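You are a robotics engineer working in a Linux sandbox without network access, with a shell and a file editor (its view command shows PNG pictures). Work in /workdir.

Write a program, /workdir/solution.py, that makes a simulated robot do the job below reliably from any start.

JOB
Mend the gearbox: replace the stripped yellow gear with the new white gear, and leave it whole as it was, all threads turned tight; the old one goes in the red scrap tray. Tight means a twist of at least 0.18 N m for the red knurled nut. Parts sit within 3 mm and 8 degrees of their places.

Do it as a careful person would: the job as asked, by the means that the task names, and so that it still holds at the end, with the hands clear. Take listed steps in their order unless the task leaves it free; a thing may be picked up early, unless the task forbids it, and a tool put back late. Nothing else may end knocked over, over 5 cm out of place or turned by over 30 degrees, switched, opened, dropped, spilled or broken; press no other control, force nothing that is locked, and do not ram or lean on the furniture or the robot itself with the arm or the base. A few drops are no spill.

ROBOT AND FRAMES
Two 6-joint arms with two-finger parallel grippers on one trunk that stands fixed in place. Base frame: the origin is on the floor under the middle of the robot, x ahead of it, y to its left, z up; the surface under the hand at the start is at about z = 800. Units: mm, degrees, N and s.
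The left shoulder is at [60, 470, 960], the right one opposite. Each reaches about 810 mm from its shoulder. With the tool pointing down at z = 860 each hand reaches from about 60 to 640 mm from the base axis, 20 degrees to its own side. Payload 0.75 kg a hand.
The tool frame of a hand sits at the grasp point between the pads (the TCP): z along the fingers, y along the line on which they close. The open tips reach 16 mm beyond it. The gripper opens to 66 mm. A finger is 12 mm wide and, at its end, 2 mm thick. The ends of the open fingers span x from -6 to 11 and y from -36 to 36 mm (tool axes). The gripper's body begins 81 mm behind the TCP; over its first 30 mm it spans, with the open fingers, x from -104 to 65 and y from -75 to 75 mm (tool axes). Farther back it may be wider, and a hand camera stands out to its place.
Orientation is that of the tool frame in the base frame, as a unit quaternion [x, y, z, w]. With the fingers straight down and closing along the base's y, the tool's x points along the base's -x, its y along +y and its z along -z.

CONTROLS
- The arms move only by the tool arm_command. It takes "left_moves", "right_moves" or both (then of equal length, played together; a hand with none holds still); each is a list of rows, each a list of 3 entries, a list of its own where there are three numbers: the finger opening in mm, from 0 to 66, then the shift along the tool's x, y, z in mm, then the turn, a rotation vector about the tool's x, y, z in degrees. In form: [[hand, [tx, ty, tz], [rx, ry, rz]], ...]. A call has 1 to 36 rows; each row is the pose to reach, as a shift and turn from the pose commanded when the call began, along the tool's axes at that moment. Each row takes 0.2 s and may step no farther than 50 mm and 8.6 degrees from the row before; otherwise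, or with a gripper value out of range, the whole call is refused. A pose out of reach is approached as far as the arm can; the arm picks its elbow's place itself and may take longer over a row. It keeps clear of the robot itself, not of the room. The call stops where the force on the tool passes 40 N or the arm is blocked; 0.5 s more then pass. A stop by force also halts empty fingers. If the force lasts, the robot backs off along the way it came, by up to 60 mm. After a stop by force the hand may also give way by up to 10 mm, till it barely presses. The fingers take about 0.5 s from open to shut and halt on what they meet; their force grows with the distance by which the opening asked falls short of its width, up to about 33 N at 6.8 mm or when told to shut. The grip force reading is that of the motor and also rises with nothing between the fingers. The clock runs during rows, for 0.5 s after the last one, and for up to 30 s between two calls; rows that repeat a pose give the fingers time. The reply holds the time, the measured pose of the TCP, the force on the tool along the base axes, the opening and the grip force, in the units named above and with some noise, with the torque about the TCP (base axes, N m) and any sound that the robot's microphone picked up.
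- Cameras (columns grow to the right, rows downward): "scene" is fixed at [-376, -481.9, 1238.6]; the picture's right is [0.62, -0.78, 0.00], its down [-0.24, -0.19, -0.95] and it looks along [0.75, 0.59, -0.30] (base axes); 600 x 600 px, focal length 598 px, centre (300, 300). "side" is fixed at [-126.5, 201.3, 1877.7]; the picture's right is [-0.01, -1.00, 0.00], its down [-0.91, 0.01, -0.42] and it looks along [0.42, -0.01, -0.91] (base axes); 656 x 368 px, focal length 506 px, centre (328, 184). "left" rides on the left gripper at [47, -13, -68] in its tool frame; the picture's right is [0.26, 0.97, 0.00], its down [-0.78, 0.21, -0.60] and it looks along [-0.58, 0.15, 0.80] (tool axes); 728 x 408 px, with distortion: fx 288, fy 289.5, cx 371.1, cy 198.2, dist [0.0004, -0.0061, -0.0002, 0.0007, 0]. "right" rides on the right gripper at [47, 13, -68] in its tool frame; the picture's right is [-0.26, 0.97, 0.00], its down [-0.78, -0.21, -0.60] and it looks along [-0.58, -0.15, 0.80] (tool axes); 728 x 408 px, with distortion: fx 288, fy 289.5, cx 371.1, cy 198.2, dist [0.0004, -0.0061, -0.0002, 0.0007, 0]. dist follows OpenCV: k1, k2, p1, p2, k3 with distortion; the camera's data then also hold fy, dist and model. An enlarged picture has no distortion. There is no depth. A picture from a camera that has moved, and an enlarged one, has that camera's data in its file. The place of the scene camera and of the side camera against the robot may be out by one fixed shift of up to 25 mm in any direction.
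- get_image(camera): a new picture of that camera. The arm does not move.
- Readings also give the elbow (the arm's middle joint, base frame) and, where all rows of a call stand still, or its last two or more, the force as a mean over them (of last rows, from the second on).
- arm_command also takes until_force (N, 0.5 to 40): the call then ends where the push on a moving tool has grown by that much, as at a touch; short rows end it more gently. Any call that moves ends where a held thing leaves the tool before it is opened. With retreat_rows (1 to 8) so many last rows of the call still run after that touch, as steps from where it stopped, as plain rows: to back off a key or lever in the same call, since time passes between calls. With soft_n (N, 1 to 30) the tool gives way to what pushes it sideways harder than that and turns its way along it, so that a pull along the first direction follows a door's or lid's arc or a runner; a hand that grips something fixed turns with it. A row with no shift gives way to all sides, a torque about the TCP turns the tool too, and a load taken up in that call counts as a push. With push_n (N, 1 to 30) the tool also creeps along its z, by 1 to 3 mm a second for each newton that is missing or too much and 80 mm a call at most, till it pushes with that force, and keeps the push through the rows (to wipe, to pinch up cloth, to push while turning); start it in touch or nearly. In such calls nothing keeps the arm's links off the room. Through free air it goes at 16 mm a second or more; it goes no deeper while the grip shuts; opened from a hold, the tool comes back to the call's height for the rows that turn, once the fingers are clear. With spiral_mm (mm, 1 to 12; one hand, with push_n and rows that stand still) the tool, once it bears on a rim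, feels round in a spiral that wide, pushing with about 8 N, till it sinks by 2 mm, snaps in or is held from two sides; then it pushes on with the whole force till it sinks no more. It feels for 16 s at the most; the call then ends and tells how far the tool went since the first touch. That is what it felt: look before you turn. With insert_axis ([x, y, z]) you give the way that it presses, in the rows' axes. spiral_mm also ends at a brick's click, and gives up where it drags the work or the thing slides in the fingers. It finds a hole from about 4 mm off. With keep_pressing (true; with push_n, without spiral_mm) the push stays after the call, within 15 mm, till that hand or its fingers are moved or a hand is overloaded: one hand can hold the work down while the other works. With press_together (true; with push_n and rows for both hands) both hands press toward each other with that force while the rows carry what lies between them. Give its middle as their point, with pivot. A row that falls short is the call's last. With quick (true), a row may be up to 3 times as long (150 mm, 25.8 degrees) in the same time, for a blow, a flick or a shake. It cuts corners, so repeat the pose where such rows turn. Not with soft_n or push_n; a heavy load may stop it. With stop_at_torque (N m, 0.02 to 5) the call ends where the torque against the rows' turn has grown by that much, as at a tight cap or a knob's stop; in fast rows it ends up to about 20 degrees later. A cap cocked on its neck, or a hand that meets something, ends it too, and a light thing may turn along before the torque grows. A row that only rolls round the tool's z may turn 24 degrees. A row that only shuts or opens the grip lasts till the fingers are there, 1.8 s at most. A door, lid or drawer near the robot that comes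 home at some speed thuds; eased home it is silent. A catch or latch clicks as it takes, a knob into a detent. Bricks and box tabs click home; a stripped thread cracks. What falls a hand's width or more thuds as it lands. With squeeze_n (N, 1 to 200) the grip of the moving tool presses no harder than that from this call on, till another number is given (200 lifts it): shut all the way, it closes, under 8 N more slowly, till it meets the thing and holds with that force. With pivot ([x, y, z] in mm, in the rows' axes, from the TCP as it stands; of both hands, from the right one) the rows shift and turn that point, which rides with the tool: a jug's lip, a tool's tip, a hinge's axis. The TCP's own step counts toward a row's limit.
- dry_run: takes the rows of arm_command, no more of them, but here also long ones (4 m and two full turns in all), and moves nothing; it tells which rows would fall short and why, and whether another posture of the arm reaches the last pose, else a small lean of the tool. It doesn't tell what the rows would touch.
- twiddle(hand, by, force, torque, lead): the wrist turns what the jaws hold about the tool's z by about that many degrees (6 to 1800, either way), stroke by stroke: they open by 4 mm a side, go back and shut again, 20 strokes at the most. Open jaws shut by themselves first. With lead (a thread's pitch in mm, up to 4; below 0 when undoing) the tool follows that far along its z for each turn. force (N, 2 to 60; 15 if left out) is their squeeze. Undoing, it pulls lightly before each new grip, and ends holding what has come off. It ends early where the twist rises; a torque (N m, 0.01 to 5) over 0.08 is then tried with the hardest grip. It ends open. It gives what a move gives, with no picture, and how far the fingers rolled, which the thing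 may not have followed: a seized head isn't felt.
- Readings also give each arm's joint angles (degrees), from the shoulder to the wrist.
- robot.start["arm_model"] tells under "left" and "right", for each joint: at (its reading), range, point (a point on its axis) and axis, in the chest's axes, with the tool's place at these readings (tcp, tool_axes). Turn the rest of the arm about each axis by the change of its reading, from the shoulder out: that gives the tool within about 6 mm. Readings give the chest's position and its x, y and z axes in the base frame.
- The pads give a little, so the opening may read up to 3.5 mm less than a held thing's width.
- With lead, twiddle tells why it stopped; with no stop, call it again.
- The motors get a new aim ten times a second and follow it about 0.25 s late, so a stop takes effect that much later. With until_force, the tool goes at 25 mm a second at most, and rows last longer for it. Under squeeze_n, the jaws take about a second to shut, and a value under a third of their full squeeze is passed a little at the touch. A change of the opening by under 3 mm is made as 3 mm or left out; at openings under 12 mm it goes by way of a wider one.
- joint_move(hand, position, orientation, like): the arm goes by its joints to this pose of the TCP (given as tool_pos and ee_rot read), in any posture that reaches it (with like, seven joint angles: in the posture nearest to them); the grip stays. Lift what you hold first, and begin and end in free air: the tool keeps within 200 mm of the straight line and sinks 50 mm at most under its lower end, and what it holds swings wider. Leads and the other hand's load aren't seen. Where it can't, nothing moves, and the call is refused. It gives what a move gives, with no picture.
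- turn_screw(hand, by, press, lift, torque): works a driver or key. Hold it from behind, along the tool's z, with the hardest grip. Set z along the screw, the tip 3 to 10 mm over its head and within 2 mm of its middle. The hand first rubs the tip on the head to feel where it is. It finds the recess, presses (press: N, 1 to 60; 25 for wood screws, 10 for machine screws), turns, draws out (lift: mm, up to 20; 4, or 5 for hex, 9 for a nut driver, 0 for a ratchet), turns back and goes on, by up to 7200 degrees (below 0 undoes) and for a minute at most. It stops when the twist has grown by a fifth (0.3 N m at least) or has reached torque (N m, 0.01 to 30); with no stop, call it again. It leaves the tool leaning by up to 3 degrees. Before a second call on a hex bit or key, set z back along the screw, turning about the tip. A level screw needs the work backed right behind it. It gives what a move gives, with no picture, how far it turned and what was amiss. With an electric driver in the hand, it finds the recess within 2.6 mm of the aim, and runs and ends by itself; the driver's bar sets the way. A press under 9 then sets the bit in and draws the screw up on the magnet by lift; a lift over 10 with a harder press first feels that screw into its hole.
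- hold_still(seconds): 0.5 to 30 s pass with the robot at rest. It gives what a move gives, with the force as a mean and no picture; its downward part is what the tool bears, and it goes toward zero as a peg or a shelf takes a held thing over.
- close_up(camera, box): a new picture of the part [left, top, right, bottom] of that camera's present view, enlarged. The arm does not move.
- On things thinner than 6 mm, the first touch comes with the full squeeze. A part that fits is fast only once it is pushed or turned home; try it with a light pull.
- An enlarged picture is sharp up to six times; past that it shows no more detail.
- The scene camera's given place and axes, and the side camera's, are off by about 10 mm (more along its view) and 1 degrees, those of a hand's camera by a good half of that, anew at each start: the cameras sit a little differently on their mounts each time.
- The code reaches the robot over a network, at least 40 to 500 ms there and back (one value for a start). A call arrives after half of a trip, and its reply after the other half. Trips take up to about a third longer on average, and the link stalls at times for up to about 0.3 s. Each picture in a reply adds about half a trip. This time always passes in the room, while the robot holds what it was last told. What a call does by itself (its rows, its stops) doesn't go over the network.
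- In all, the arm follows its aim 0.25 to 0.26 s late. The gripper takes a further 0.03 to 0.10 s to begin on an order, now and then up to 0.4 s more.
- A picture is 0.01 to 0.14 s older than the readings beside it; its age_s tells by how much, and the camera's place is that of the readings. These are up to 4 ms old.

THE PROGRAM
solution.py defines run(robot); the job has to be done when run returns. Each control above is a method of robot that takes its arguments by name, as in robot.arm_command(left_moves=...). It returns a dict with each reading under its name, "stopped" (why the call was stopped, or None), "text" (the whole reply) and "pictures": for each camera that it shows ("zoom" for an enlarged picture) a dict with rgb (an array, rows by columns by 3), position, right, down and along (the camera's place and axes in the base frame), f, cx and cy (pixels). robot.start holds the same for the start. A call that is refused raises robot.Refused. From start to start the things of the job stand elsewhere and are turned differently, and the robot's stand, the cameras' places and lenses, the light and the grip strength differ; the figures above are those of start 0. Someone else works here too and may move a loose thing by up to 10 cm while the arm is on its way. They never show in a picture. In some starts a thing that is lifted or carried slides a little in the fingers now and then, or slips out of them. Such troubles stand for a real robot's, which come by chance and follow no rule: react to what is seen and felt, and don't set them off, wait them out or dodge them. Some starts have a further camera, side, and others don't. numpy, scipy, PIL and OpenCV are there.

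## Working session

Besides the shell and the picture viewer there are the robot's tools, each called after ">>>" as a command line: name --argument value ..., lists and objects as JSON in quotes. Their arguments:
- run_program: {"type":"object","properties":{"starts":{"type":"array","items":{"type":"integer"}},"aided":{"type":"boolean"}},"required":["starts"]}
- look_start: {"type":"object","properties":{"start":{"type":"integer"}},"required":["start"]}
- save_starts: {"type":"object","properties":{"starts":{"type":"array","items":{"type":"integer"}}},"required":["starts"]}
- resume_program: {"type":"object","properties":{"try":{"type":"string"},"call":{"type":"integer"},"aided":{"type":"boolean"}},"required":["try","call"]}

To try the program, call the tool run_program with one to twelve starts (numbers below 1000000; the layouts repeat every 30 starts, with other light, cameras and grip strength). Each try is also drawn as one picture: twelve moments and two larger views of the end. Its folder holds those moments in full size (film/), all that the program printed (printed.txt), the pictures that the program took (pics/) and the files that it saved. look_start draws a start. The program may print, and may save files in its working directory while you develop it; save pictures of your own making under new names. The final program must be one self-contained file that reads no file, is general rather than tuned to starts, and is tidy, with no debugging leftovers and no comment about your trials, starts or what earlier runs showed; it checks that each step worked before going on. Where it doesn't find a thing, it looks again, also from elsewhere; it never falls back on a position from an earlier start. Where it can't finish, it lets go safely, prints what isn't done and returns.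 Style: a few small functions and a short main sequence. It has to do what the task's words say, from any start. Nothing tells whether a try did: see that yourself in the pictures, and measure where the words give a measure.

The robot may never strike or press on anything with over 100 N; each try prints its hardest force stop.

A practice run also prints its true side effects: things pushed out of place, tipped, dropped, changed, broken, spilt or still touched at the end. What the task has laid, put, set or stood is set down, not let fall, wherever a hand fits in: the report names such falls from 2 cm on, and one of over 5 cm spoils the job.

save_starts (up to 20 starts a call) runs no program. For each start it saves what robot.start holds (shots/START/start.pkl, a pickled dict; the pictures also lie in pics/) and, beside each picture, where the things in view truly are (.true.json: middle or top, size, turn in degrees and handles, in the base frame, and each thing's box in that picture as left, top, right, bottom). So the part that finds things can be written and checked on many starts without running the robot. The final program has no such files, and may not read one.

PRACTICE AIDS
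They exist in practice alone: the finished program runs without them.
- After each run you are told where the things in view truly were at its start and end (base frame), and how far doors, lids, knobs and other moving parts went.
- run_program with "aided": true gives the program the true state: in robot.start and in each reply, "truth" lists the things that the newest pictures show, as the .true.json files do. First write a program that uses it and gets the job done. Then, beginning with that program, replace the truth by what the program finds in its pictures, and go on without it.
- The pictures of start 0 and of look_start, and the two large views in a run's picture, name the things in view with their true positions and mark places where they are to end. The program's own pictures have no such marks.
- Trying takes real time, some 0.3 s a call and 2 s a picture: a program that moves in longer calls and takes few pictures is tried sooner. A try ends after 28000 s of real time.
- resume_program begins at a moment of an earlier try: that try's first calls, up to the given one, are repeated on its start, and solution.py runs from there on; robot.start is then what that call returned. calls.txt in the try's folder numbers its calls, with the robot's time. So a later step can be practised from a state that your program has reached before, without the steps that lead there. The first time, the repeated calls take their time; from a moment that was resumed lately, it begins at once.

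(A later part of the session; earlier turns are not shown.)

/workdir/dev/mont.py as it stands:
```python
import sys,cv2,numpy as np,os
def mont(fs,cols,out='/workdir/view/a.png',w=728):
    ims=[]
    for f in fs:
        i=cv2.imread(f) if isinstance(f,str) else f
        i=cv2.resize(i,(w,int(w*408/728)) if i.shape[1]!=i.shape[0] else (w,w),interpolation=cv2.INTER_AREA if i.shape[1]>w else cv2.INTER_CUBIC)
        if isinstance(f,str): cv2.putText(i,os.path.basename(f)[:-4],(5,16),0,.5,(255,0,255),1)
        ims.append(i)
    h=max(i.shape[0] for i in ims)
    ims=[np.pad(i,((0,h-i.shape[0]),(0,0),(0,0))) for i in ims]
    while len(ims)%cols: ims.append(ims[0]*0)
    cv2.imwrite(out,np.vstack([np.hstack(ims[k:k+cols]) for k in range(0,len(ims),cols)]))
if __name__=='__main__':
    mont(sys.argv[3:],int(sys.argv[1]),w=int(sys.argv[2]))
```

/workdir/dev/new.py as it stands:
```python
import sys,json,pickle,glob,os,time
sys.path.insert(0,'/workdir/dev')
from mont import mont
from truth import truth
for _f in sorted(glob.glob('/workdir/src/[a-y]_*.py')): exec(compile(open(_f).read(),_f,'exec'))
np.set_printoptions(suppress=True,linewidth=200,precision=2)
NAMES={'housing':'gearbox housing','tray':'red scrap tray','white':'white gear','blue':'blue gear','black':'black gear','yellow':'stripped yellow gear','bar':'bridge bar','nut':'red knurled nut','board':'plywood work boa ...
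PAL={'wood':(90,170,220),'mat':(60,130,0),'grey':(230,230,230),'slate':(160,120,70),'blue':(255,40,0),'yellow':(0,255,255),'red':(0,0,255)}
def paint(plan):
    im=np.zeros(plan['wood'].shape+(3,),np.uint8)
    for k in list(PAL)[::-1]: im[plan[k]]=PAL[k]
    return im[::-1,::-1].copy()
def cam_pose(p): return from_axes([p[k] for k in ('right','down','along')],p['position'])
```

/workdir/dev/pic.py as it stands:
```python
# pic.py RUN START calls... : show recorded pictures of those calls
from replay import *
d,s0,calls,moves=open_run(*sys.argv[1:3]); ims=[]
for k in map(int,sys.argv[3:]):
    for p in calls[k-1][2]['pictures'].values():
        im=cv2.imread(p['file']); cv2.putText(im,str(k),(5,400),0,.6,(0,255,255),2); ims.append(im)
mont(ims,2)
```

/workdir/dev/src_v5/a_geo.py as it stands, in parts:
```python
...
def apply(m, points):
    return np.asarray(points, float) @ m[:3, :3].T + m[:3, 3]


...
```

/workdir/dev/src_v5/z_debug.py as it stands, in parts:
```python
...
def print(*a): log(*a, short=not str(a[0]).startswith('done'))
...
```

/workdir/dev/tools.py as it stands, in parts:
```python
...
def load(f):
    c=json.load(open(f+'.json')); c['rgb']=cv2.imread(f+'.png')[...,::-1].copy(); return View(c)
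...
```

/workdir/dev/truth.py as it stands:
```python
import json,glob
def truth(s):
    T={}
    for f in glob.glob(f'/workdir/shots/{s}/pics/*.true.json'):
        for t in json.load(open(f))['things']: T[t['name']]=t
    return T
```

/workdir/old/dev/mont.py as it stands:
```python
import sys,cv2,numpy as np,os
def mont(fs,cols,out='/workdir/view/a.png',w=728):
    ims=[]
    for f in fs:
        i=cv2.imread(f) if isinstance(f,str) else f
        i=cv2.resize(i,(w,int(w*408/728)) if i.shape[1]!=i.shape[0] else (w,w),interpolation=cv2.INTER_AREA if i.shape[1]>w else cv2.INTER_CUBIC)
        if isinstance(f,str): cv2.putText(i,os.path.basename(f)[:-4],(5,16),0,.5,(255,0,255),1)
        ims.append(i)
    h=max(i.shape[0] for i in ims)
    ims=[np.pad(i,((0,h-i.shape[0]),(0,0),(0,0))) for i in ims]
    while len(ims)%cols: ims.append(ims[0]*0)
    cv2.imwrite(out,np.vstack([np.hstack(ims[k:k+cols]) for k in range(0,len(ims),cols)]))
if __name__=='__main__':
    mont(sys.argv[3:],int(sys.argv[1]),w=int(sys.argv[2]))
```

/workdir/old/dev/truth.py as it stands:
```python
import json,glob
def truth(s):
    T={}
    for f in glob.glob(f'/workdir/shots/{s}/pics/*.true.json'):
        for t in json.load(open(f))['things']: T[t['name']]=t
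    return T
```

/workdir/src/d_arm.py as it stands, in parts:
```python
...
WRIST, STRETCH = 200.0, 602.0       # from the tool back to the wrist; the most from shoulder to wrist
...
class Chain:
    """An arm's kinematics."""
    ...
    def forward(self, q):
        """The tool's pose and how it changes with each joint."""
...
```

>>> run_program --starts '[24,25,0,2,4,6,8,13,20,26,28,10]' --aided true

```text
start 24: the program ran to its end; ended at 1098 s after 414 calls; force stops 0; side effects: none; picture: runs/024_start24/film.png
truly, at the start (base frame, mm): gearbox housing middle [390.0, -93.0, 854.0], turned -90.0 degrees; black gear middle [390.0, -63.0, 853.0], turned -90.0 degrees; white gear middle [416.0, 199.0, 818.0], turned -178.0 degrees; blue gear middle [390.0, -123.0, 871.0], turned -90.0 degrees; bridge bar middle [390.0, -93.0, 886.0], turned -90.0 degrees; red knurled nut middle [390.0, -93.0, 898.0], turned -90.0 degrees; stripped yellow gear middle [390.0, -93.0, 862.0], turned -90.0 degrees; scrap top [442.0, -245.0, 813.0], turned -91.0 degrees; plywood work board middle [428.0, -4.0, 804.0], turned -91.0 degrees; red scrap tray middle [442.0, -245.0, 820.0], turned -91.0 degrees; super glue tube middle [649.0, -248.0, 805.0], turned 118.0 degrees
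truly, at the end (base frame, mm): gearbox housing middle [390.0, -93.0, 854.0], turned -90.0 degrees; black gear middle [390.0, -63.0, 853.0], turned -90.0 degrees; white gear middle [390.0, -92.0, 862.0], turned -180.0 degrees; blue gear middle [390.0, -122.0, 871.0], turned -100.0 degrees; bridge bar middle [390.0, -92.0, 886.0], turned -90.0 degrees; red knurled nut middle [390.0, -93.0, 898.0], turned -94.0 degrees; stripped yellow gear middle [440.0, -237.0, 822.0], turned -135.0 degrees; scrap top [442.0, -244.0, 813.0], turned -91.0 degrees; gearbox leaflet middle [433.0, 601.0, 933.0], turned -90.0 degrees; red scrap tray middle [442.0, -244.0, 820.0], turned -91.0 degrees
truly, parts that move: blue motor shaft turns from 0 (shut) to 360 (open) degrees: 0 at the start, 0 to 0 on the way, 0 at the end; top drawer unit drawer slides from 0 (shut) to 455 (open) mm: 0 at the start, 0 to 0 on the way, 0 at the end
233   MISSING None [('slip_on', 1089)]
414  calls 414 pictures 119 real 1320 s cpu 152

start 25: the program ran to its end; ended at 931 s after 387 calls; force stops 0; side effects: none; picture: runs/024_start25/film.png
truly, at the start (base frame, mm): gearbox housing middle [367.0, -2.0, 854.0], turned -108.0 degrees; black gear middle [377.0, 27.0, 853.0], turned -108.0 degrees; white gear middle [380.0, 232.0, 818.0], turned -86.0 degrees; blue gear middle [358.0, -30.0, 871.0], turned -108.0 degrees; bridge bar middle [367.0, -2.0, 886.0], turned -108.0 degrees; red knurled nut middle [367.0, -2.0, 898.0], turned -108.0 degrees; stripped yellow gear middle [367.0, -2.0, 862.0], turned -108.0 degrees; scrap top [411.0, -230.0, 813.0], turned -88.0 degrees; red scrap tray middle [411.0, -230.0, 820.0], turned -88.0 degrees; plywood work board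 middle [384.0, 9.0, 804.0], turned -88.0 degrees; black cross connector middle [628.0, -162.0, 810.0], turned -74.0 degrees; blue motor shaft middle [640.0, 114.0, 835.0], turned to 0.0 degrees (shut 0.0, open 360.0); super glue tube middle [599.0, -298.0, 805.0], turned 118.0 degrees; super glue tube cap middle [626.0, -284.0, 806.0], turned 118.0 degrees; blue turntable motor middle [657.0, 127.0, 817.0], turned 38.0 degrees; big cardboard offcut middle [595.0, 319.0, 802.0], turned -88.0 degrees
truly, at the end (base frame, mm): gearbox housing middle [367.0, -1.0, 854.0], turned -109.0 degrees; black gear middle [377.0, 27.0, 853.0], turned -109.0 degrees; white gear middle [368.0, -1.0, 862.0], turned 73.0 degrees; blue gear middle [358.0, -29.0, 871.0], turned -108.0 degrees; bridge bar middle [368.0, -2.0, 886.0], turned -108.0 degrees; red knurled nut middle [367.0, -1.0, 898.0], turned 72.0 degrees; stripped yellow gear middle [411.0, -228.0, 822.0], turned -130.0 degrees; scrap top [411.0, -230.0, 813.0], turned -88.0 degrees; gearbox leaflet middle [392.0, 545.0, 933.0], turned -89.0 degrees; red scrap tray middle [411.0, -230.0, 820.0], turned -88.0 degrees
truly, parts that move: blue motor shaft turns from 0 (shut) to 360 (open) degrees: 0 at the start, 0 to 0 on the way, 0 at the end
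387  calls 387 pictures 101 real 1138 s cpu 95

start 0: the program ran to its end; ended at 819 s after 363 calls; force stops 0; side effects: none; picture: runs/024_start0/film.png
truly, at the start (base frame, mm): gearbox housing middle [392.0, -71.0, 854.0], turned -102.0 degrees; black gear middle [398.0, -41.0, 853.0], turned -102.0 degrees; white gear middle [316.0, 196.0, 818.0], turned 83.0 degrees; blue gear middle [386.0, -100.0, 871.0], turned -102.0 degrees; bridge bar middle [392.0, -71.0, 886.0], turned -102.0 degrees; red knurled nut middle [392.0, -71.0, 898.0], turned -102.0 degrees; stripped yellow gear middle [392.0, -71.0, 862.0], turned -102.0 degrees; scrap top [390.0, -239.0, 813.0], turned -90.0 degrees; plywood work board middle [372.0, 1.0, 804.0], turned -90.0 degrees; red scrap tray middle [390.0, -239.0, 820.0], turned -90.0 degrees; blue motor shaft middle [640.0, 114.0, 835.0], turned to 0.0 degrees (shut 0.0, open 360.0); blue turntable motor middle [657.0, 127.0, 817.0], turned 38.0 degrees; big cardboard offcut middle [595.0, 319.0, 802.0], turned -88.0 degrees; super glue tube middle [599.0, -298.0, 805.0], turned 118.0 degrees; black cross connector middle [628.0, -162.0, 810.0], turned -74.0 degrees; super glue tube cap middle [626.0, -284.0, 806.0], turned 118.0 degrees
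truly, at the end (base frame, mm): gearbox housing middle [393.0, -70.0, 854.0], turned -102.0 degrees; black gear middle [399.0, -41.0, 853.0], turned -102.0 degrees; white gear middle [393.0, -70.0, 862.0], turned 168.0 degrees; blue gear middle [386.0, -100.0, 871.0], turned -102.0 degrees; bridge bar middle [393.0, -69.0, 886.0], turned -102.0 degrees; red knurled nut middle [393.0, -70.0, 898.0], turned -102.0 degrees; stripped yellow gear middle [396.0, -237.0, 822.0], turned -139.0 degrees; scrap top [394.0, -242.0, 813.0], turned -91.0 degrees; gearbox leaflet middle [371.0, 542.0, 933.0], turned -88.0 degrees; red scrap tray middle [394.0, -242.0, 820.0], turned -91.0 degrees
truly, parts that move: blue motor shaft turns from 0 (shut) to 360 (open) degrees: 0 at the start, 0 to 0 on the way, 0 at the end
363  calls 363 pictures 101 real 1070 s cpu 92

start 2: the program ran to its end; ended at 837 s after 358 calls; force stops 0; side effects: none; picture: runs/024_start2/film.png
truly, at the start (base frame, mm): gearbox housing middle [361.0, -99.0, 854.0], turned -82.0 degrees; black gear middle [357.0, -70.0, 853.0], turned -82.0 degrees; white gear middle [309.0, 131.0, 818.0], turned 42.0 degrees; blue gear middle [365.0, -129.0, 871.0], turned -82.0 degrees; bridge bar middle [361.0, -99.0, 886.0], turned -82.0 degrees; red knurled nut middle [361.0, -99.0, 898.0], turned -82.0 degrees; stripped yellow gear middle [361.0, -99.0, 862.0], turned -82.0 degrees; scrap top [359.0, -337.0, 813.0], turned -88.0 degrees; plywood work board middle [330.0, -97.0, 804.0], turned -88.0 degrees; blue motor shaft middle [590.0, 64.0, 835.0], turned to 0.0 degrees (shut 0.0, open 360.0); red scrap tray middle [359.0, -337.0, 820.0], turned -88.0 degrees; blue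 turntable motor middle [607.0, 77.0, 817.0], turned 38.0 degrees; big cardboard offcut middle [545.0, 269.0, 802.0], turned -88.0 degrees; cardboard disc middle [649.0, -49.0, 804.0], turned -90.0 degrees; black cross connector middle [578.0, -212.0, 810.0], turned -74.0 degrees; super glue tube middle [549.0, -348.0, 805.0], turned 118.0 degrees
truly, at the end (base frame, mm): gearbox housing middle [360.0, -100.0, 854.0], turned -82.0 degrees; black gear middle [356.0, -70.0, 853.0], turned -82.0 degrees; white gear middle [360.0, -100.0, 862.0], turned 128.0 degrees; blue gear middle [364.0, -129.0, 871.0], turned -82.0 degrees; bridge bar middle [361.0, -99.0, 886.0], turned -83.0 degrees; red knurled nut middle [360.0, -100.0, 898.0], turned -37.0 degrees; stripped yellow gear middle [358.0, -334.0, 822.0], turned -132.0 degrees; scrap top [359.0, -336.0, 813.0], turned -88.0 degrees; gearbox leaflet middle [320.0, 491.0, 933.0], turned -89.0 degrees; red scrap tray middle [359.0, -336.0, 820.0], turned -88.0 degrees; big cardboard offcut middle [545.0, 269.0, 802.0], turned -88.0 degrees; plywood work board middle [330.0, -98.0, 804.0], turned -88.0 degrees; super glue tube middle [549.0, -348.0, 805.0], turned 118.0 degrees
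truly, parts that move: blue motor shaft turns from 0 (shut) to 360 (open) degrees: 0 at the start, 0 to 0 on the way, 0 at the end; right turn button turns from 0 (shut) to 90 (open) degrees: -0 at the start, -0 to -0 on the way, -0 at the end
358  calls 358 pictures 101 real 1102 s cpu 90

start 4: the program ran to its end; ended at 882 s after 395 calls; force stops 0; side effects: none; picture: runs/024_start4/film.png
truly, at the start (base frame, mm): gearbox housing middle [465.0, -139.0, 854.0], turned -91.0 degrees; black gear middle [466.0, -109.0, 853.0], turned -91.0 degrees; white gear middle [432.0, 29.0, 818.0], turned -15.0 degrees; blue gear middle [465.0, -169.0, 871.0], turned -91.0 degrees; bridge bar middle [465.0, -139.0, 886.0], turned -91.0 degrees; red knurled nut middle [465.0, -139.0, 898.0], turned -91.0 degrees; stripped yellow gear middle [465.0, -139.0, 862.0], turned -91.0 degrees; scrap top [452.0, -357.0, 813.0], turned -88.0 degrees; plywood work board middle [426.0, -118.0, 804.0], turned -88.0 degrees; red scrap tray middle [452.0, -357.0, 820.0], turned -88.0 degrees; blue motor shaft middle [690.0, 64.0, 835.0], turned to 0.0 degrees (shut 0.0, open 360.0); blue turntable motor middle [707.0, 77.0, 817.0], turned 38.0 degrees; big cardboard offcut middle [645.0, 269.0, 802.0], turned -88.0 degrees; super glue tube middle [649.0, -348.0, 805.0], turned 118.0 degrees
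truly, at the end (base frame, mm): gearbox housing middle [465.0, -139.0, 854.0], turned -91.0 degrees; black gear middle [466.0, -109.0, 853.0], turned -91.0 degrees; white gear middle [466.0, -139.0, 862.0], turned 0.0 degrees; blue gear middle [465.0, -169.0, 871.0], turned -90.0 degrees; bridge bar middle [466.0, -139.0, 886.0], turned -91.0 degrees; red knurled nut middle [465.0, -139.0, 898.0], turned -93.0 degrees; stripped yellow gear middle [452.0, -357.0, 822.0], turned -131.0 degrees; scrap top [452.0, -357.0, 813.0], turned -88.0 degrees; gearbox leaflet middle [428.0, 504.0, 933.0], turned -93.0 degrees; red scrap tray middle [452.0, -357.0, 820.0], turned -88.0 degrees
truly, parts that move: blue motor shaft turns from 0 (shut) to 360 (open) degrees: 0 at the start, 0 to 0 on the way, 0 at the end
171   MISSING white [('take', 1011), ('reach_round', 1001)]
395  calls 395 pictures 105 real 1157 s cpu 93

start 6: the program ran to its end; ended at 849 s after 339 calls; force stops 0; side effects: none; picture: runs/024_start6/film.png
truly, at the start (base frame, mm): gearbox housing middle [307.0, -191.0, 854.0], turned -77.0 degrees; black gear middle [301.0, -161.0, 853.0], turned -77.0 degrees; white gear middle [299.0, 76.0, 818.0], turned 95.0 degrees; blue gear middle [314.0, -220.0, 871.0], turned -77.0 degrees; bridge bar middle [307.0, -191.0, 886.0], turned -77.0 degrees; red knurled nut middle [307.0, -191.0, 898.0], turned -77.0 degrees; stripped yellow gear middle [307.0, -191.0, 862.0], turned -77.0 degrees; scrap top [343.0, -350.0, 813.0], turned -92.0 degrees; gearbox leaflet middle [334.0, 492.0, 933.0], turned -92.0 degrees; red scrap tray middle [343.0, -350.0, 820.0], turned -92.0 degrees; super glue tube middle [549.0, -348.0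, 805.0], turned 118.0 degrees; plywood work board middle [331.0, -110.0, 804.0], turned -92.0 degrees; super glue tube cap middle [576.0, -334.0, 806.0], turned 118.0 degrees; big cardboard offcut middle [545.0, 269.0, 802.0], turned -88.0 degrees; pencil middle [575.0, -475.0, 804.0], turned -76.0 degrees; black cross connector middle [578.0, -212.0, 810.0], turned -74.0 degrees
truly, at the end (base frame, mm): gearbox housing middle [305.0, -191.0, 854.0], turned -76.0 degrees; black gear middle [298.0, -162.0, 853.0], turned -76.0 degrees; white gear middle [305.0, -191.0, 862.0], turned 134.0 degrees; blue gear middle [313.0, -221.0, 871.0], turned -76.0 degrees; bridge bar middle [305.0, -192.0, 886.0], turned -76.0 degrees; red knurled nut middle [305.0, -191.0, 898.0], turned -47.0 degrees; stripped yellow gear middle [345.0, -350.0, 822.0], turned -137.0 degrees; scrap top [343.0, -350.0, 813.0], turned -92.0 degrees; gearbox leaflet middle [334.0, 492.0, 933.0], turned -92.0 degrees; red scrap tray middle [343.0, -350.0, 820.0], turned -92.0 degrees; plywood work board middle [331.0, -110.0, 804.0], turned -92.0 degrees; big cardboard offcut middle [545.0, 269.0, 802.0], turned -88.0 degrees; super glue tube middle [549.0, -348.0, 805.0], turned 118.0 degrees
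truly, parts that move: blue motor shaft turns from 0 (shut) to 360 (open) degrees: 0 at the start, 0 to 0 on the way, 0 at the end
339  calls 339 pictures 101 real 1166 s cpu 89

start 8: the program ran to its end; ended at 765 s after 347 calls; force stops 0; side effects: none; picture: runs/024_start8/film.png
truly, at the start (base frame, mm): gearbox housing middle [341.0, -28.0, 854.0], turned -93.0 degrees; black gear middle [342.0, 2.0, 853.0], turned -93.0 degrees; white gear middle [352.0, 131.0, 818.0], turned -37.0 degrees; blue gear middle [339.0, -58.0, 871.0], turned -93.0 degrees; bridge bar middle [341.0, -28.0, 886.0], turned -93.0 degrees; red knurled nut middle [341.0, -28.0, 898.0], turned -93.0 degrees; stripped yellow gear middle [341.0, -28.0, 862.0], turned -93.0 degrees; scrap top [404.0, -271.0, 813.0], turned -88.0 degrees; plywood work board middle [376.0, -31.0, 804.0], turned -88.0 degrees; red scrap tray middle [404.0, -271.0, 820.0], turned -88.0 degrees; blue motor shaft middle [640.0, 114.0, 835.0], turned to 0.0 degrees (shut 0.0, open 360.0); blue turntable motor middle [657.0, 127.0, 817.0], turned 38.0 degrees; big cardboard offcut middle [595.0, 319.0, 802.0], turned -88.0 degrees; super glue tube middle [599.0, -298.0, 805.0], turned 118.0 degrees; black cross connector middle [628.0, -162.0, 810.0], turned -74.0 degrees; super glue tube cap middle [626.0, -284.0, 806.0], turned 118.0 degrees
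truly, at the end (base frame, mm): gearbox housing middle [340.0, -28.0, 854.0], turned -93.0 degrees; black gear middle [342.0, 2.0, 853.0], turned -93.0 degrees; white gear middle [341.0, -28.0, 862.0], turned -93.0 degrees; blue gear middle [339.0, -58.0, 871.0], turned -93.0 degrees; bridge bar middle [341.0, -27.0, 886.0], turned -93.0 degrees; red knurled nut middle [340.0, -28.0, 898.0], turned -107.0 degrees; stripped yellow gear middle [404.0, -269.0, 822.0], turned -134.0 degrees; scrap top [404.0, -271.0, 813.0], turned -88.0 degrees; gearbox leaflet middle [380.0, 545.0, 933.0], turned -89.0 degrees; red scrap tray middle [404.0, -271.0, 820.0], turned -88.0 degrees
truly, parts that move: blue motor shaft turns from 0 (shut) to 360 (open) degrees: 0 at the start, 0 to 0 on the way, 0 at the end
347  calls 347 pictures 101 real 1007 s cpu 89

start 13: the program ran to its end; ended at 951 s after 347 calls; force stops 0; side effects: none; picture: runs/024_start13/film.png
truly, at the start (base frame, mm): gearbox housing middle [372.0, 151.0, 854.0], turned -81.0 degrees; black gear middle [367.0, 181.0, 853.0], turned -81.0 degrees; white gear middle [275.0, 154.0, 818.0], turned -125.0 degrees; blue gear middle [377.0, 121.0, 871.0], turned -81.0 degrees; bridge bar middle [372.0, 151.0, 886.0], turned -81.0 degrees; red knurled nut middle [372.0, 151.0, 898.0], turned -81.0 degrees; stripped yellow gear middle [372.0, 151.0, 862.0], turned -81.0 degrees; scrap top [362.0, -80.0, 813.0], turned -89.0 degrees; red scrap tray middle [362.0, -80.0, 820.0], turned -89.0 degrees; plywood work board middle [337.0, 159.0, 804.0], turned -89.0 degrees; super glue tube middle [549.0, -148.0, 805.0], turned 118.0 degrees; black cross connector middle [578.0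, -12.0, 810.0], turned -74.0 degrees; super glue tube cap middle [576.0, -134.0, 806.0], turned 118.0 degrees; pencil middle [575.0, -275.0, 804.0], turned -76.0 degrees; middle black plastic scrap middle [685.0, -138.0, 801.0], turned -115.0 degrees; cardboard disc middle [649.0, 151.0, 804.0], turned -90.0 degrees
truly, at the end (base frame, mm): gearbox housing middle [372.0, 151.0, 854.0], turned -81.0 degrees; black gear middle [367.0, 180.0, 853.0], turned -81.0 degrees; white gear middle [372.0, 151.0, 862.0], turned 99.0 degrees; blue gear middle [377.0, 121.0, 871.0], turned -71.0 degrees; bridge bar middle [372.0, 151.0, 886.0], turned -81.0 degrees; red knurled nut middle [372.0, 151.0, 898.0], turned -100.0 degrees; stripped yellow gear middle [369.0, -78.0, 822.0], turned 107.0 degrees; scrap top [362.0, -80.0, 813.0], turned -89.0 degrees; plywood work board middle [338.0, 159.0, 804.0], turned -89.0 degrees; gearbox leaflet middle [343.0, 707.0, 933.0], turned -91.0 degrees; small cardboard offcut middle [541.0, -409.0, 802.0], turned 1.0 degrees; big cardboard offcut middle [545.0, 469.0, 802.0], turned -88.0 degrees; red scrap tray middle [362.0, -80.0, 820.0], turned -89.0 degrees
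truly, parts that move: blue motor shaft turns from 0 (shut) to 360 (open) degrees: 0 at the start, 0 to 0 on the way, 0 at the end; right turn button turns from 0 (shut) to 90 (open) degrees: -0 at the start, -0 to -0 on the way, -0 at the end
347  calls 347 pictures 101 real 1197 s cpu 99

start 20: the program ran to its end; ended at 296 s after 114 calls; force stops 0; side effects: none; picture: runs/024_start20/film.png
truly, at the start (base frame, mm): gearbox housing middle [391.0, 4.0, 854.0], turned -95.0 degrees; black gear middle [394.0, 33.0, 853.0], turned -95.0 degrees; white gear middle [415.0, 146.0, 818.0], turned -98.0 degrees; blue gear middle [389.0, -26.0, 871.0], turned -95.0 degrees; bridge bar middle [391.0, 4.0, 886.0], turned -95.0 degrees; red knurled nut middle [391.0, 4.0, 898.0], turned -95.0 degrees; stripped yellow gear middle [391.0, 4.0, 862.0], turned -95.0 degrees; scrap top [404.0, -190.0, 813.0], turned -89.0 degrees; plywood work board middle [380.0, 49.0, 804.0], turned -89.0 degrees; red scrap tray middle [404.0, -190.0, 820.0], turned -89.0 degrees; blue motor shaft middle [640.0, 164.0, 835.0], turned to 0.0 degrees (shut 0.0, open 360.0); super glue tube middle [599.0, -248.0, 805.0], turned 118.0 degrees; blue turntable motor middle [657.0, 178.0, 817.0], turned 38.0 degrees; black cross connector middle [628.0, -112.0, 810.0], turned -74.0 degrees; super glue tube cap middle [626.0, -234.0, 806.0], turned 118.0 degrees; cardboard disc middle [699.0, 51.0, 804.0], turned -90.0 degrees
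truly, at the end (base frame, mm): gearbox housing middle [397.0, 4.0, 854.0], turned -137.0 degrees; black gear middle [419.0, 24.0, 853.0], turned -131.0 degrees; white gear middle [415.0, 146.0, 818.0], turned -98.0 degrees; blue gear middle [375.0, -17.0, 871.0], turned -131.0 degrees; bridge bar middle [397.0, 4.0, 886.0], turned -137.0 degrees; red knurled nut middle [397.0, 4.0, 904.0], turned 8.0 degrees; stripped yellow gear middle [397.0, 4.0, 862.0], turned -127.0 degrees; scrap top [404.0, -190.0, 813.0], turned -89.0 degrees; gearbox leaflet middle [390.0, 602.0, 933.0], turned -88.0 degrees; red scrap tray middle [404.0, -190.0, 820.0], turned -89.0 degrees
truly, parts that move: blue motor shaft turns from 0 (shut) to 360 (open) degrees: 0 at the start, 0 to 0 on the way, 0 at the end
 43   STOPPED stopped in row 5 (left hand): the held thing left the tool; the commanded pose is now the measur
112  stopped: no hand reaches the nut. Not done: undo the nut; put the nut aside; put the bar aside; put the b
114  calls 114 pictures 32 real 467 s cpu 47

start 26: the program ran to its end; ended at 949 s after 416 calls; force stops 0; side effects: none; picture: runs/024_start26/film.png
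truly, at the start (base frame, mm): gearbox housing middle [361.0, 52.0, 854.0], turned -88.0 degrees; black gear middle [359.0, 82.0, 853.0], turned -88.0 degrees; white gear middle [347.0, 204.0, 818.0], turned -152.0 degrees; blue gear middle [362.0, 22.0, 871.0], turned -88.0 degrees; bridge bar middle [361.0, 52.0, 886.0], turned -88.0 degrees; red knurled nut middle [361.0, 52.0, 898.0], turned -88.0 degrees; stripped yellow gear middle [361.0, 52.0, 862.0], turned -88.0 degrees; scrap top [348.0, -194.0, 813.0], turned -89.0 degrees; plywood work board middle [324.0, 46.0, 804.0], turned -89.0 degrees; red scrap tray middle [348.0, -194.0, 820.0], turned -89.0 degrees; black cross connector middle [578.0, -112.0, 810.0], turned -74.0 degrees; blue motor shaft middle [590.0, 164.0, 835.0], turned to 0.0 degrees (shut 0.0, open 360.0); super glue tube middle [549.0, -248.0, 805.0], turned 118.0 degrees; blue turntable motor middle [607.0, 178.0, 817.0], turned 38.0 degrees; super glue tube cap middle [576.0, -234.0, 806.0], turned 118.0 degrees; big cardboard offcut middle [545.0, 369.0, 802.0], turned -88.0 degrees
truly, at the end (base frame, mm): gearbox housing middle [357.0, 51.0, 854.0], turned -90.0 degrees; black gear middle [356.0, 81.0, 853.0], turned -90.0 degrees; white gear middle [356.0, 51.0, 862.0], turned -31.0 degrees; blue gear middle [356.0, 21.0, 871.0], turned -90.0 degrees; bridge bar middle [357.0, 52.0, 886.0], turned -91.0 degrees; red knurled nut middle [357.0, 51.0, 898.0], turned -92.0 degrees; stripped yellow gear middle [350.0, -196.0, 822.0], turned -73.0 degrees; scrap top [348.0, -194.0, 813.0], turned -89.0 degrees; gearbox leaflet middle [332.0, 581.0, 933.0], turned -92.0 degrees; red scrap tray middle [348.0, -194.0, 820.0],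 turned -89.0 degrees; big cardboard offcut middle [545.0, 369.0, 802.0], turned -88.0 degrees; small cardboard offcut middle [542.0, -509.0, 802.0], turned 1.0 degrees
truly, parts that move: blue motor shaft turns from 0 (shut) to 360 (open) degrees: 0 at the start, 0 to 0 on the way, 0 at the end; right turn button turns from 0 (shut) to 90 (open) degrees: -0 at the start, -0 to -0 on the way, -0 at the end
226   MISSING None [('slip_on', 1089)]
416  calls 416 pictures 111 real 1198 s cpu 106

start 28: the program ran to its end; ended at 889 s after 368 calls; force stops 0; side effects: none; picture: runs/024_start28/film.png
truly, at the start (base frame, mm): gearbox housing middle [315.0, 12.0, 854.0], turned -72.0 degrees; black gear middle [306.0, 40.0, 853.0], turned -72.0 degrees; white gear middle [254.0, 151.0, 818.0], turned -121.0 degrees; blue gear middle [325.0, -17.0, 871.0], turned -72.0 degrees; bridge bar middle [315.0, 12.0, 886.0], turned -72.0 degrees; red knurled nut middle [315.0, 12.0, 898.0], turned -72.0 degrees; stripped yellow gear middle [315.0, 12.0, 862.0], turned -72.0 degrees; scrap top [356.0, -156.0, 813.0], turned -89.0 degrees; red scrap tray middle [356.0, -156.0, 820.0], turned -89.0 degrees; plywood work board middle [330.0, 83.0, 804.0], turned -89.0 degrees; super glue tube middle [549.0, -198.0, 805.0], turned 118.0 degrees; black cross connector middle [578.0, -62.0, 810.0], turned -74.0 degrees; super glue tube cap middle [576.0, -184.0, 806.0], turned 118.0 degrees; pencil middle [575.0, -325.0, 804.0], turned -76.0 degrees; blue motor shaft middle [590.0, 214.0, 835.0], turned to 0.0 degrees (shut 0.0, open 360.0); middle black plastic scrap middle [685.0, -188.0, 801.0], turned -115.0 degrees
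truly, at the end (base frame, mm): gearbox housing middle [315.0, 12.0, 854.0], turned -72.0 degrees; black gear middle [306.0, 40.0, 853.0], turned -72.0 degrees; white gear middle [316.0, 11.0, 862.0], turned -162.0 degrees; blue gear middle [325.0, -17.0, 871.0], turned -73.0 degrees; bridge bar middle [316.0, 11.0, 886.0], turned -72.0 degrees; red knurled nut middle [315.0, 12.0, 898.0], turned -120.0 degrees; stripped yellow gear middle [355.0, -150.0, 822.0], turned -134.0 degrees; scrap top [354.0, -153.0, 813.0], turned -89.0 degrees; gearbox leaflet middle [342.0, 637.0, 933.0], turned -92.0 degrees; red scrap tray middle [354.0, -153.0, 820.0], turned -89.0 degrees; big cardboard offcut middle [545.0, 419.0, 802.0], turned -88.0 degrees; small cardboard offcut middle [542.0, -459.0, 802.0], turned 1.0 degrees; plywood work board middle [330.0, 83.0, 804.0], turned -89.0 degrees
truly, parts that move: blue motor shaft turns from 0 (shut) to 360 (open) degrees: 0 at the start, 0 to 0 on the way, 0 at the end
368  calls 368 pictures 101 real 1122 s cpu 93

start 10: the program ran to its end; ended at 858 s after 365 calls; force stops 0; side effects: none; picture: runs/024_start10/film.png
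truly, at the start (base frame, mm): gearbox housing middle [402.0, 65.0, 854.0], turned -103.0 degrees; black gear middle [409.0, 94.0, 853.0], turned -103.0 degrees; white gear middle [322.0, 257.0, 818.0], turned 33.0 degrees; blue gear middle [396.0, 36.0, 871.0], turned -103.0 degrees; bridge bar middle [402.0, 65.0, 886.0], turned -103.0 degrees; red knurled nut middle [402.0, 65.0, 898.0], turned -103.0 degrees; stripped yellow gear middle [402.0, 65.0, 862.0], turned -103.0 degrees; scrap top [404.0, -183.0, 813.0], turned -90.0 degrees; red scrap tray middle [404.0, -183.0, 820.0], turned -90.0 degrees; plywood work board middle [383.0, 57.0, 804.0], turned -90.0 degrees; blue motor shaft middle [640.0, 164.0, 835.0], turned to 0.0 degrees (shut 0.0, open 360.0); super glue tube middle [599.0, -248.0, 805.0], turned 118.0 degrees; black cross connector middle [628.0, -112.0, 810.0], turned -74.0 degrees
truly, at the end (base frame, mm): gearbox housing middle [403.0, 65.0, 854.0], turned -103.0 degrees; black gear middle [409.0, 94.0, 853.0], turned -103.0 degrees; white gear middle [403.0, 65.0, 862.0], turned -133.0 degrees; blue gear middle [396.0, 36.0, 871.0], turned -102.0 degrees; bridge bar middle [403.0, 64.0, 886.0], turned -103.0 degrees; red knurled nut middle [403.0, 65.0, 898.0], turned 72.0 degrees; stripped yellow gear middle [407.0, -182.0, 822.0], turned -73.0 degrees; scrap top [403.0, -183.0, 813.0], turned -90.0 degrees; gearbox leaflet middle [379.0, 608.0, 933.0], turned -90.0 degrees; red scrap tray middle [403.0, -183.0, 820.0], turned -90.0 degrees
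truly, parts that move: blue motor shaft turns from 0 (shut) to 360 (open) degrees: 0 at the start, 0 to 0 on the way, 0 at the end; right turn button turns from 0 (shut) to 90 (open) degrees: -0 at the start, -0 to -0 on the way, -0 at the end
365  calls 365 pictures 101 real 1101 s cpu 95
```

```bash
cd /workdir && cp -r src dev/src_v6; awk '$1>=24' runs/024_start20/log.txt | cut -c1-200
```

```text
 26  spots slate 0.52[392  14  84]
 26  find -> box 0.91 (388.6 12.7 812.3 y-95.0 t1.7) d[-3.4 -1.3  3.3]
 26  level -> right lean [-1.1  1.3  0. ] rise -2.5
 26  look_at -> housing True (389.1 7.1 809.0 y-95.0 t0.0) T(391 4 809 y-95 t0 @26)
 28  spots slate 0.48[394  10  84]
 28  find -> box 0.86 (391.5 7.3 808.5 y-95.3 t0.2) d[-2.5 -2.7 -0.5]
 28  level -> right lean [-1.1  1.5  0. ] rise -1.5
 28  align -> right yaw 1.0 housing (388.6 7.5 809.0 y-94.0 t0.0) T(391 4 809 y-95 t0 @28)
 28  spots wood 0.80[372  56  91]
 28  candidates -> tray 1.26[ 400 -184   92] 1.25[ 402 -186   92] 1.18[ 400 -184   92] 1.09[ 410 -182    0] 1.01[ 424 -182    0]
 28  candidates -> white 1.30[422 152   0] 1.30[426 154   0] 1.30[420 150   0] 1.19[400 148   0] 0.81[470  46   0]
 28  survey -> board (371.9 58.5 809.0 y91.3 t0.0) ends [-697.5  337.5] housing (388.6 7.5 809.0 y-94.0 t0.0)T(391 4 809 y-95 t0 @28) tray (400.0 -184.0 809.0 y92.0 t0.0)T(404 -190 809 y-89 t0 @28) wh
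 28  done: find the parts
 28  unscrew 
 33   find -> box 0.83 (395.1 6.4 810.4 y-94.2 t0.4) d[ 6.5 -1.   1.4]
 33   level -> left lean [-2.3 -1.7  1.9] rise 0.8
 34   find -> nut 0.90 (395.4 7.1 890.3 y-77.2 t0.3) d[-0.1 -0.   0.3]
 34   check_mounted -> nut 0.3 T(391 4 890 y-95 t0 @34) T(391 4 809 y-95 t0 @34)
 40   find -> nut 0.90 (399.4 7.9 890.3 y-87.4 t0.3) d[3.9 0.9 0.3]
 43   STOPPED stopped in row 5 (left hand): the held thing left the tool; the commanded pose is now the measured one
 44   grip_nut -> nut (399.4 7.9 890.0 y-94.2 t0.0) off [ 0.2 -0.8 -2. ] T(397 4 890 y-137 t0 @44)
 45   roll -25 j5 103.5 (399.6 6.3 907.9 y24.2 t0.2) F[-1.   1.7 -0.9] M-0.09 w25.2
 49   find -> nut 0.92 (401.3 7.0 890.4 y-79.9 t0.4) d[ 2.  -0.9  0.3]
 54   grip_nut -> nut (401.3 7.0 890.1 y-94.2 t0.0) off [-0.4  0.1 -2.7] T(397 4 890 y-112 t0 @54)
 55   roll -285 j5 -154.4 (401.1 7.1 907.4 y-77.8 t0.2) F[ 6.1 -8.4  3.4] M-0.09 w25.2
 59   find -> nut 0.93 (401.4 6.8 891.2 y-77.8 t0.4) d[ 0.1 -0.2  0.3]
 64   grip_nut -> nut (401.4 6.8 890.9 y-94.2 t0.0) off [-0.3 -0.   1.1] T(397 4 891 y175 t0 @64)
 65   roll -285 j5 -155.0 (401.4 6.6 912.2 y-77.1 t0.2) F[-8.4 11.5  0.3] M-0.07 w25.9
 69   find -> nut 0.92 (401.5 6.5 891.9 y-78.7 t0.3) d[ 0.1 -0.3  0.2]
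 72   grip_nut -> nut (401.5 6.5 891.6 y-94.2 t0.0) off [ 0.4  0.1 -0.5] T(397 4 892 y99 t0 @72)
 73   roll -285 j5 -155.8 (401.3 6.4 911.3 y-76.3 t0.1) F[ 0.5 -1.6 -0.8] M-0.09 w25.2
 77   find -> nut 0.92 (401.5 7.0 892.8 y-78.2 t0.3) d[0.  0.5 0.4]
 78   grip_nut -> nut (401.5 7.0 892.4 y-94.2 t0.0) off [0.7 0.1 0.2] T(397 4 893 y24 t0 @78)
 79   roll -285 j5 -154.6 (401.5 6.2 912.9 y-77.5 t0.2) F[-2.1  2.3 -0.5] M-0.12 w25.9
 83   find -> nut 0.92 (401.4 6.7 893.6 y-79.5 t0.3) d[-0.2 -0.4  0.4]
 86   grip_nut -> nut (401.4 6.7 893.2 y-94.2 t0.0) off [-0.3  0.2 -1.4] T(397 4 894 y-51 t0 @86)
 87   roll -285 j5 -154.6 (401.4 6.6 912.2 y-77.5 t0.2) F[ 0.3 -2.   0.2] M-0.09 w25.2
 91   find -> nut 0.93 (401.3 6.6 894.4 y-78.0 t0.3) d[-0.  -0.   0.3]
 94   grip_nut -> nut (401.3 6.6 894.0 y-94.2 t0.0) off [ 0.4 -0.  -0.2] T(397 4 894 y-126 t0 @94)
 95   roll -285 j5 -155.0 (401.5 6.3 913.9 y-77.2 t0.2) F[-4.   4.7 -0.5] M-0.07 w25.9
 99   find -> nut 0.93 (401.5 6.9 895.2 y-79.1 t0.3) d[0.1 0.3 0.4]
100   grip_nut -> nut (401.5 6.9 894.8 y-94.2 t0.0) off [ 0.3 -0.5  0.3] T(397 4 895 y159 t0 @100)
101   roll -285 j5 -155.2 (401.4 6.6 915.1 y-76.9 t0.2) F[ 6.  -8.8  6.2] M-0.09 w25.2
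105   find -> nut 0.93 (401.4 6.6 895.7 y-78.0 t0.4) d[-0.1 -0.3  0.1]
106   grip_nut -> nut (401.4 6.6 895.6 y-94.2 t0.0) off [ 0.3  0.1 -1.4] T(397 4 896 y84 t0 @106)
107   roll -285 j5 -154.5 (401.3 6.3 914.4 y-77.7 t0.1) F[-4.7  6.  -1.4] M-0.02 w25.9
107   lift_nut T(397 4 896 y8 t1 @107)
108    move err [-0.1 -0.8  2.  -0.1  0.1  0.2] F[ 0.2 -1.4  1. ] M0.06 w25.9 slack -1
110    find -> nut 0.98 (401.0 5.8 906.6 y-79.0 t0.5) d[-0.1  0.   0.6]
110    held nut (-0.4 0.1 17.8 y16.4 t0.3) change [-0.   0.1 -0.6 -0.3  0.1 -0. ]
110    find -> box 0.26 (409.8 1.1 805.1 y-99.7 t0.3) d[ 8.4 -5.5 -3.9]
111    move err [ 0.1  0.1 -0.4 -0.3  0.1  0.2] F[  7.1 -10.2   5.5] M-0.04 w25.9 slack 1
112    release -> (401.4 7.1 897.0 y-94.0 t0.5)
112   lift_nut -> False T(397 4 896 y8 t0 @112) T(397 4 809 y-137 t0 @112)
112  unscrew -> False
112  unscrew 
112  stopped: no hand reaches the nut. Not done: undo the nut; put the nut aside; put the bar aside; put the blue gear aside; scrap the yellow gear; fit the white gear; refit the blue gear; refit the 
114  calls 114 pictures 32 real 467 s cpu 47
```

```bash
cd /workdir/dev && cat txt.py; python3 - <<'E'
import pickle,numpy as np
np.set_printoptions(suppress=True,precision=1,linewidth=200)
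s0,calls,moves=pickle.load(open('/workdir/runs/024_start20/record.pkl','rb'))
for k in range(33,47):
    n,kw,r=calls[k-1]
    h=[t for t in r.get('truth') or [] if t['name']=='gearbox housing']
    if n=='arm_command':
        rows=kw['left_moves']
        print(k,len(rows),'last',rows[-1][0],np.array(rows[-1][1]),np.array(rows[-1][2]),'->',r['t'],np.array(r['left_tool_pos']),'w',r['left_grip_width'],'F',r['left_wrist_force'],r['left_moment'],'q5',r['left_joint angles'][6],r['stopped'] and 'STOP',h and (h[0]['centre'],h[0]['yaw']))
    else: print(k,n,h and (h[0]['centre'],h[0]['yaw']))
print(calls[42][2]['text'][:700])
E
python3 pic.py 024 20 33 39 40 48
```

```text
# txt.py RUN START calls... : compact view of recorded calls
from replay import *
d,s0,calls,moves=open_run(*sys.argv[1:3])
for k in map(int,sys.argv[3:]):
    n,kw,r=calls[k-1]
    side='left' if 'left_moves' in kw else 'right'
    if n!='arm_command': print(k,n); continue
    rows=kw[side+'_moves']
    print(k,side,len(rows),'rows last',rows[-1][0],np.round(rows[-1][1],1),np.round(rows[-1][2],1),'| t',r['t'],'pos',r[side+'_tool_pos'],'F',r[side+'_wrist_force'],'M',r[side+'_moment'],'w',r[side+'_grip_width'],'gf',r[side+'_gripper_force'],r['stopped'] and r['stopped'][:60],[l for l in r['text'].split('\n') if 'sound' in l.lower() or 'hear' in l.lower()])
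33 get_image ([391.0, 4.0, 854.0], -95.0)
34 close_up ([391.0, 4.0, 854.0], -95.0)
35 8 last 40 [-8.8  7.6 12. ] [ 0.1 -0.5 -0. ] -> 127.9 [393.9   6.3 921.5] w 40.1 F [-6.3, 8.5, -1.8] [0.03, -0.08, 0.07] q5 -41.5 None ([391.0, 4.0, 854.0], -95.0)
36 6 last 40 [ 0.1  0.3 12.5] [-0.1 -0.1 -0. ] -> 130.0 [395.6   6.7 906.5] w 40.1 F [2.2, -3.2, 1.3] [-0.05, 0.02, 0.04] q5 -41.4 None ([391.0, 4.0, 854.0], -95.0)
37 2 last 40 [0 0 0] [0 0 0] -> 131.3 [395.6   6.8 906.4] w 40.1 F [3.1, -4.7, 0.4] [-0.07, 0.01, 0.0] q5 -41.4 None ([391.0, 4.0, 854.0], -95.0)
38 7 last 40 [0 0 0] [ 0.   0.  88.6] -> 134.1 [397.9   9.9 902.7] w 43.2 F [0.7, -3.1, 0.6] [-0.16, -0.02, 0.9] q5 -128.2 None ([395.0, 5.0, 854.0], -135.0)
39 get_image ([395.0, 5.0, 854.0], -135.0)
40 close_up ([395.0, 5.0, 854.0], -135.0)
41 6 last 40 [ 4.  -1.1 -0.8] [-0.1  0.  -2.1] -> 137.4 [398.4   9.7 903. ] w 42.2 F [0.1, -0.3, 0.1] [0.06, 0.02, 0.44] q5 -127.6 None ([395.0, 5.0, 854.0], -135.0)
42 6 last 40 [ 0.4  0.4 -1.8] [-0.2  0.2  0.2] -> 140.0 [399.8   8.9 903.3] w 41.0 F [6.5, -10.8, 0.3] [0.13, 0.04, 0.42] q5 -127.7 None ([397.0, 4.0, 854.0], -137.0)
43 6 last 40 [ 0.   0.2 -1.7] [-0.1  0.   0.2] -> 142.1 [399.5   8.3 907.6] w 39.1 F [-7.4, 10.1, -2.2] [-0.1, 0.0, 0.01] q5 -128.4 STOP ([397.0, 4.0, 854.0], -137.0)
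44 2 last 0 [0 0 0] [0 0 0] -> 143.6 [399.6   7.1 906.7] w 25.2 F [3.3, -5.8, 2.6] [0.02, -0.04, -0.03] q5 -128.3 None ([397.0, 4.0, 854.0], -137.0)
45 9 last 0 [0 0 0] [  0.   0. -25.] -> 146.2 [399.6   6.3 907.1] w 25.2 F [-1.0, 1.7, -0.9] [-0.08, 0.04, -0.09] q5 -103.5 None ([397.0, 4.0, 854.0], -137.0)
46 2 last 40 [0 0 0] [0 0 0] -> 147.8 [398.5   6.6 906.1] w 40.3 F [5.8, -7.6, 1.8] [0.06, -0.04, 0.06] q5 -103.4 None ([397.0, 4.0, 854.0], -137.0)
t: 142.1
left_tool_pos: [399.5, 8.3, 907.6]
left_ee_rot: [0.999, -0.022, 0.006, -0.026]
left_wrist_force: [-7.4, 10.1, -2.2]
left_moment: [-0.1, 0.0, 0.01]
left_grip_width: 39.1
left_gripper_force: 0.1
left_joint angles: [54.5, 55.4, 0.0, 29.7, -2.3, 96.9, -128.4]
left_elbow: [222.9, 241.8, 1081.0]
right_tool_pos: [218.8, -381.9, 1113.3]
right_ee_rot: [0.009, 1.0, 0.024, 0.012]
right_wrist_force: [-0.2, -0.5, -0.2]
right_moment: [-0.02, 0.03, -0.01]
right_grip_width: 66.0
right_gripper_force: 0.1
right_joint angles: [27.1, -34.1, 0.0, 110.4, 1.8, 101.2, 28.6]
right_elbow: [-45.8, -523.9, 1242.0]
left joints allow a turn about the tool's z of: [40.0, -300.0]
chest position: [-0.1, 0.0, 959.9]
```

View /workdir/view/a.png

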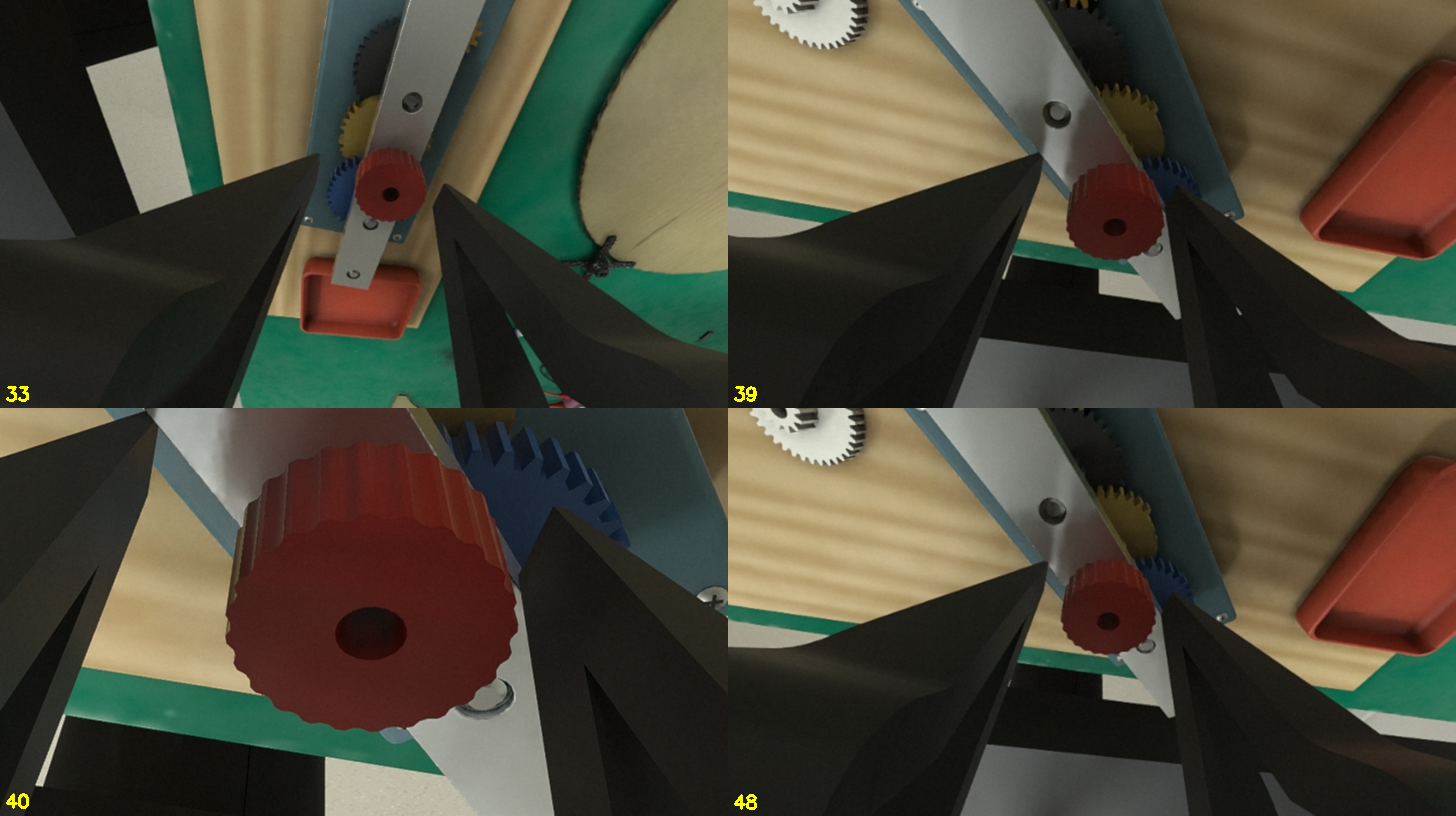

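```bash
cd /workdir/dev && python3 - <<'E'
from new import *
s0,calls,moves=pickle.load(open('/workdir/runs/024_start20/record.pkl','rb'))
m=s0['arm_model']['left']; print(m['range'])
c=Chain(m,s0['chest position']); print(c.points, c.home)
for e in (0,5,10,12,15,20,25,30,35,40):
    q=c.home.copy(); q[2]=e; T,_=c.forward(q); print(e, round(norm(apply(T,(0,0,-WRIST))-c.points[1]),1), end='; ')
print()
for k in range(95,113):
    n,kw,r=calls[k-1]
    if n=='arm_command': print(k,r['left_joint angles'],r['left_tool_pos'],[l for l in r['text'].split('\n') if 'short' in l or 'reach' in l])
E
grep -h "grip_nut ->" /workdir/runs/02[234]_*/log.txt | sed 's/.*off \[\(.*\)\] T.*/\1/' | awk '{print $3}' | sort -n | awk '{a[NR]=$1} END{print NR, a[1],a[2],a[3],a[int(NR*.02)],a[int(NR*.1)],a[int(NR/2)],a[int(NR*.9)],a[int(NR*.98)],a[NR-1],a[NR]}'
```

```text
[[-175.0, 175.0], [-104.0, 70.0], [0.0, 0.0], [2.0, 178.0], [-175.0, 175.0], [-105.0, 126.0], [-175.0, 175.0]]
[[  59.9  470.   911.8]
 [  59.9  470.   959.9]
 [ 155.3  345.9 1222.7]
 [ 277.1  187.4 1228.2]
 [ 338.   108.2 1230.9]
 [ 336.5  110.1 1126.2]] [ 52.45  19.55  68.88   0.01  92.89 -52.24]
0 602.9; 5 604.9; 10 605.8; 12 605.8; 15 605.5; 20 604.1; 25 601.5; 30 597.7; 35 592.9; 40 586.9; 
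95 [54.5, 56.5, 0.0, 26.5, -2.4, 98.4, 155.0] [401.5, 6.3, 913.1] []
96 [54.5, 56.6, 0.0, 26.2, -2.5, 98.7, 155.0] [401.5, 6.6, 913.2] []
97 [54.5, 56.6, 0.0, 26.1, -2.3, 98.5, -129.1] [401.6, 5.8, 913.9] []
100 [54.4, 56.9, 0.0, 25.5, -2.3, 99.1, -129.5] [401.8, 6.4, 913.8] []
101 [54.4, 56.5, 0.0, 26.1, -2.3, 98.8, 155.2] [401.4, 6.6, 914.3] []
102 [54.4, 56.8, 0.0, 25.7, -2.2, 99.0, 155.5] [401.0, 5.9, 914.5] []
103 [54.4, 56.7, 0.0, 25.9, -2.4, 99.0, -129.9] [401.2, 6.9, 913.5] []
106 [54.4, 56.4, 0.0, 26.8, -2.4, 98.3, -129.9] [401.7, 6.7, 912.9] []
107 [54.4, 56.9, 0.0, 25.6, -2.3, 99.1, 154.5] [401.3, 6.3, 913.6] []
108 [54.4, 58.4, 0.0, 20.7, -2.1, 102.4, 154.5] [401.2, 5.5, 923.6] []
111 [54.4, 56.5, 0.0, 26.4, -2.1, 98.5, 154.5] [401.4, 6.4, 913.2] []
112 [54.4, 56.9, 0.0, 25.5, -2.2, 99.2, 154.4] [401.6, 6.8, 914.0] []
419 -2.7 -2.4 -2. -1.4 -1. 0.1 1.1 1.5 2.1 2.5
```

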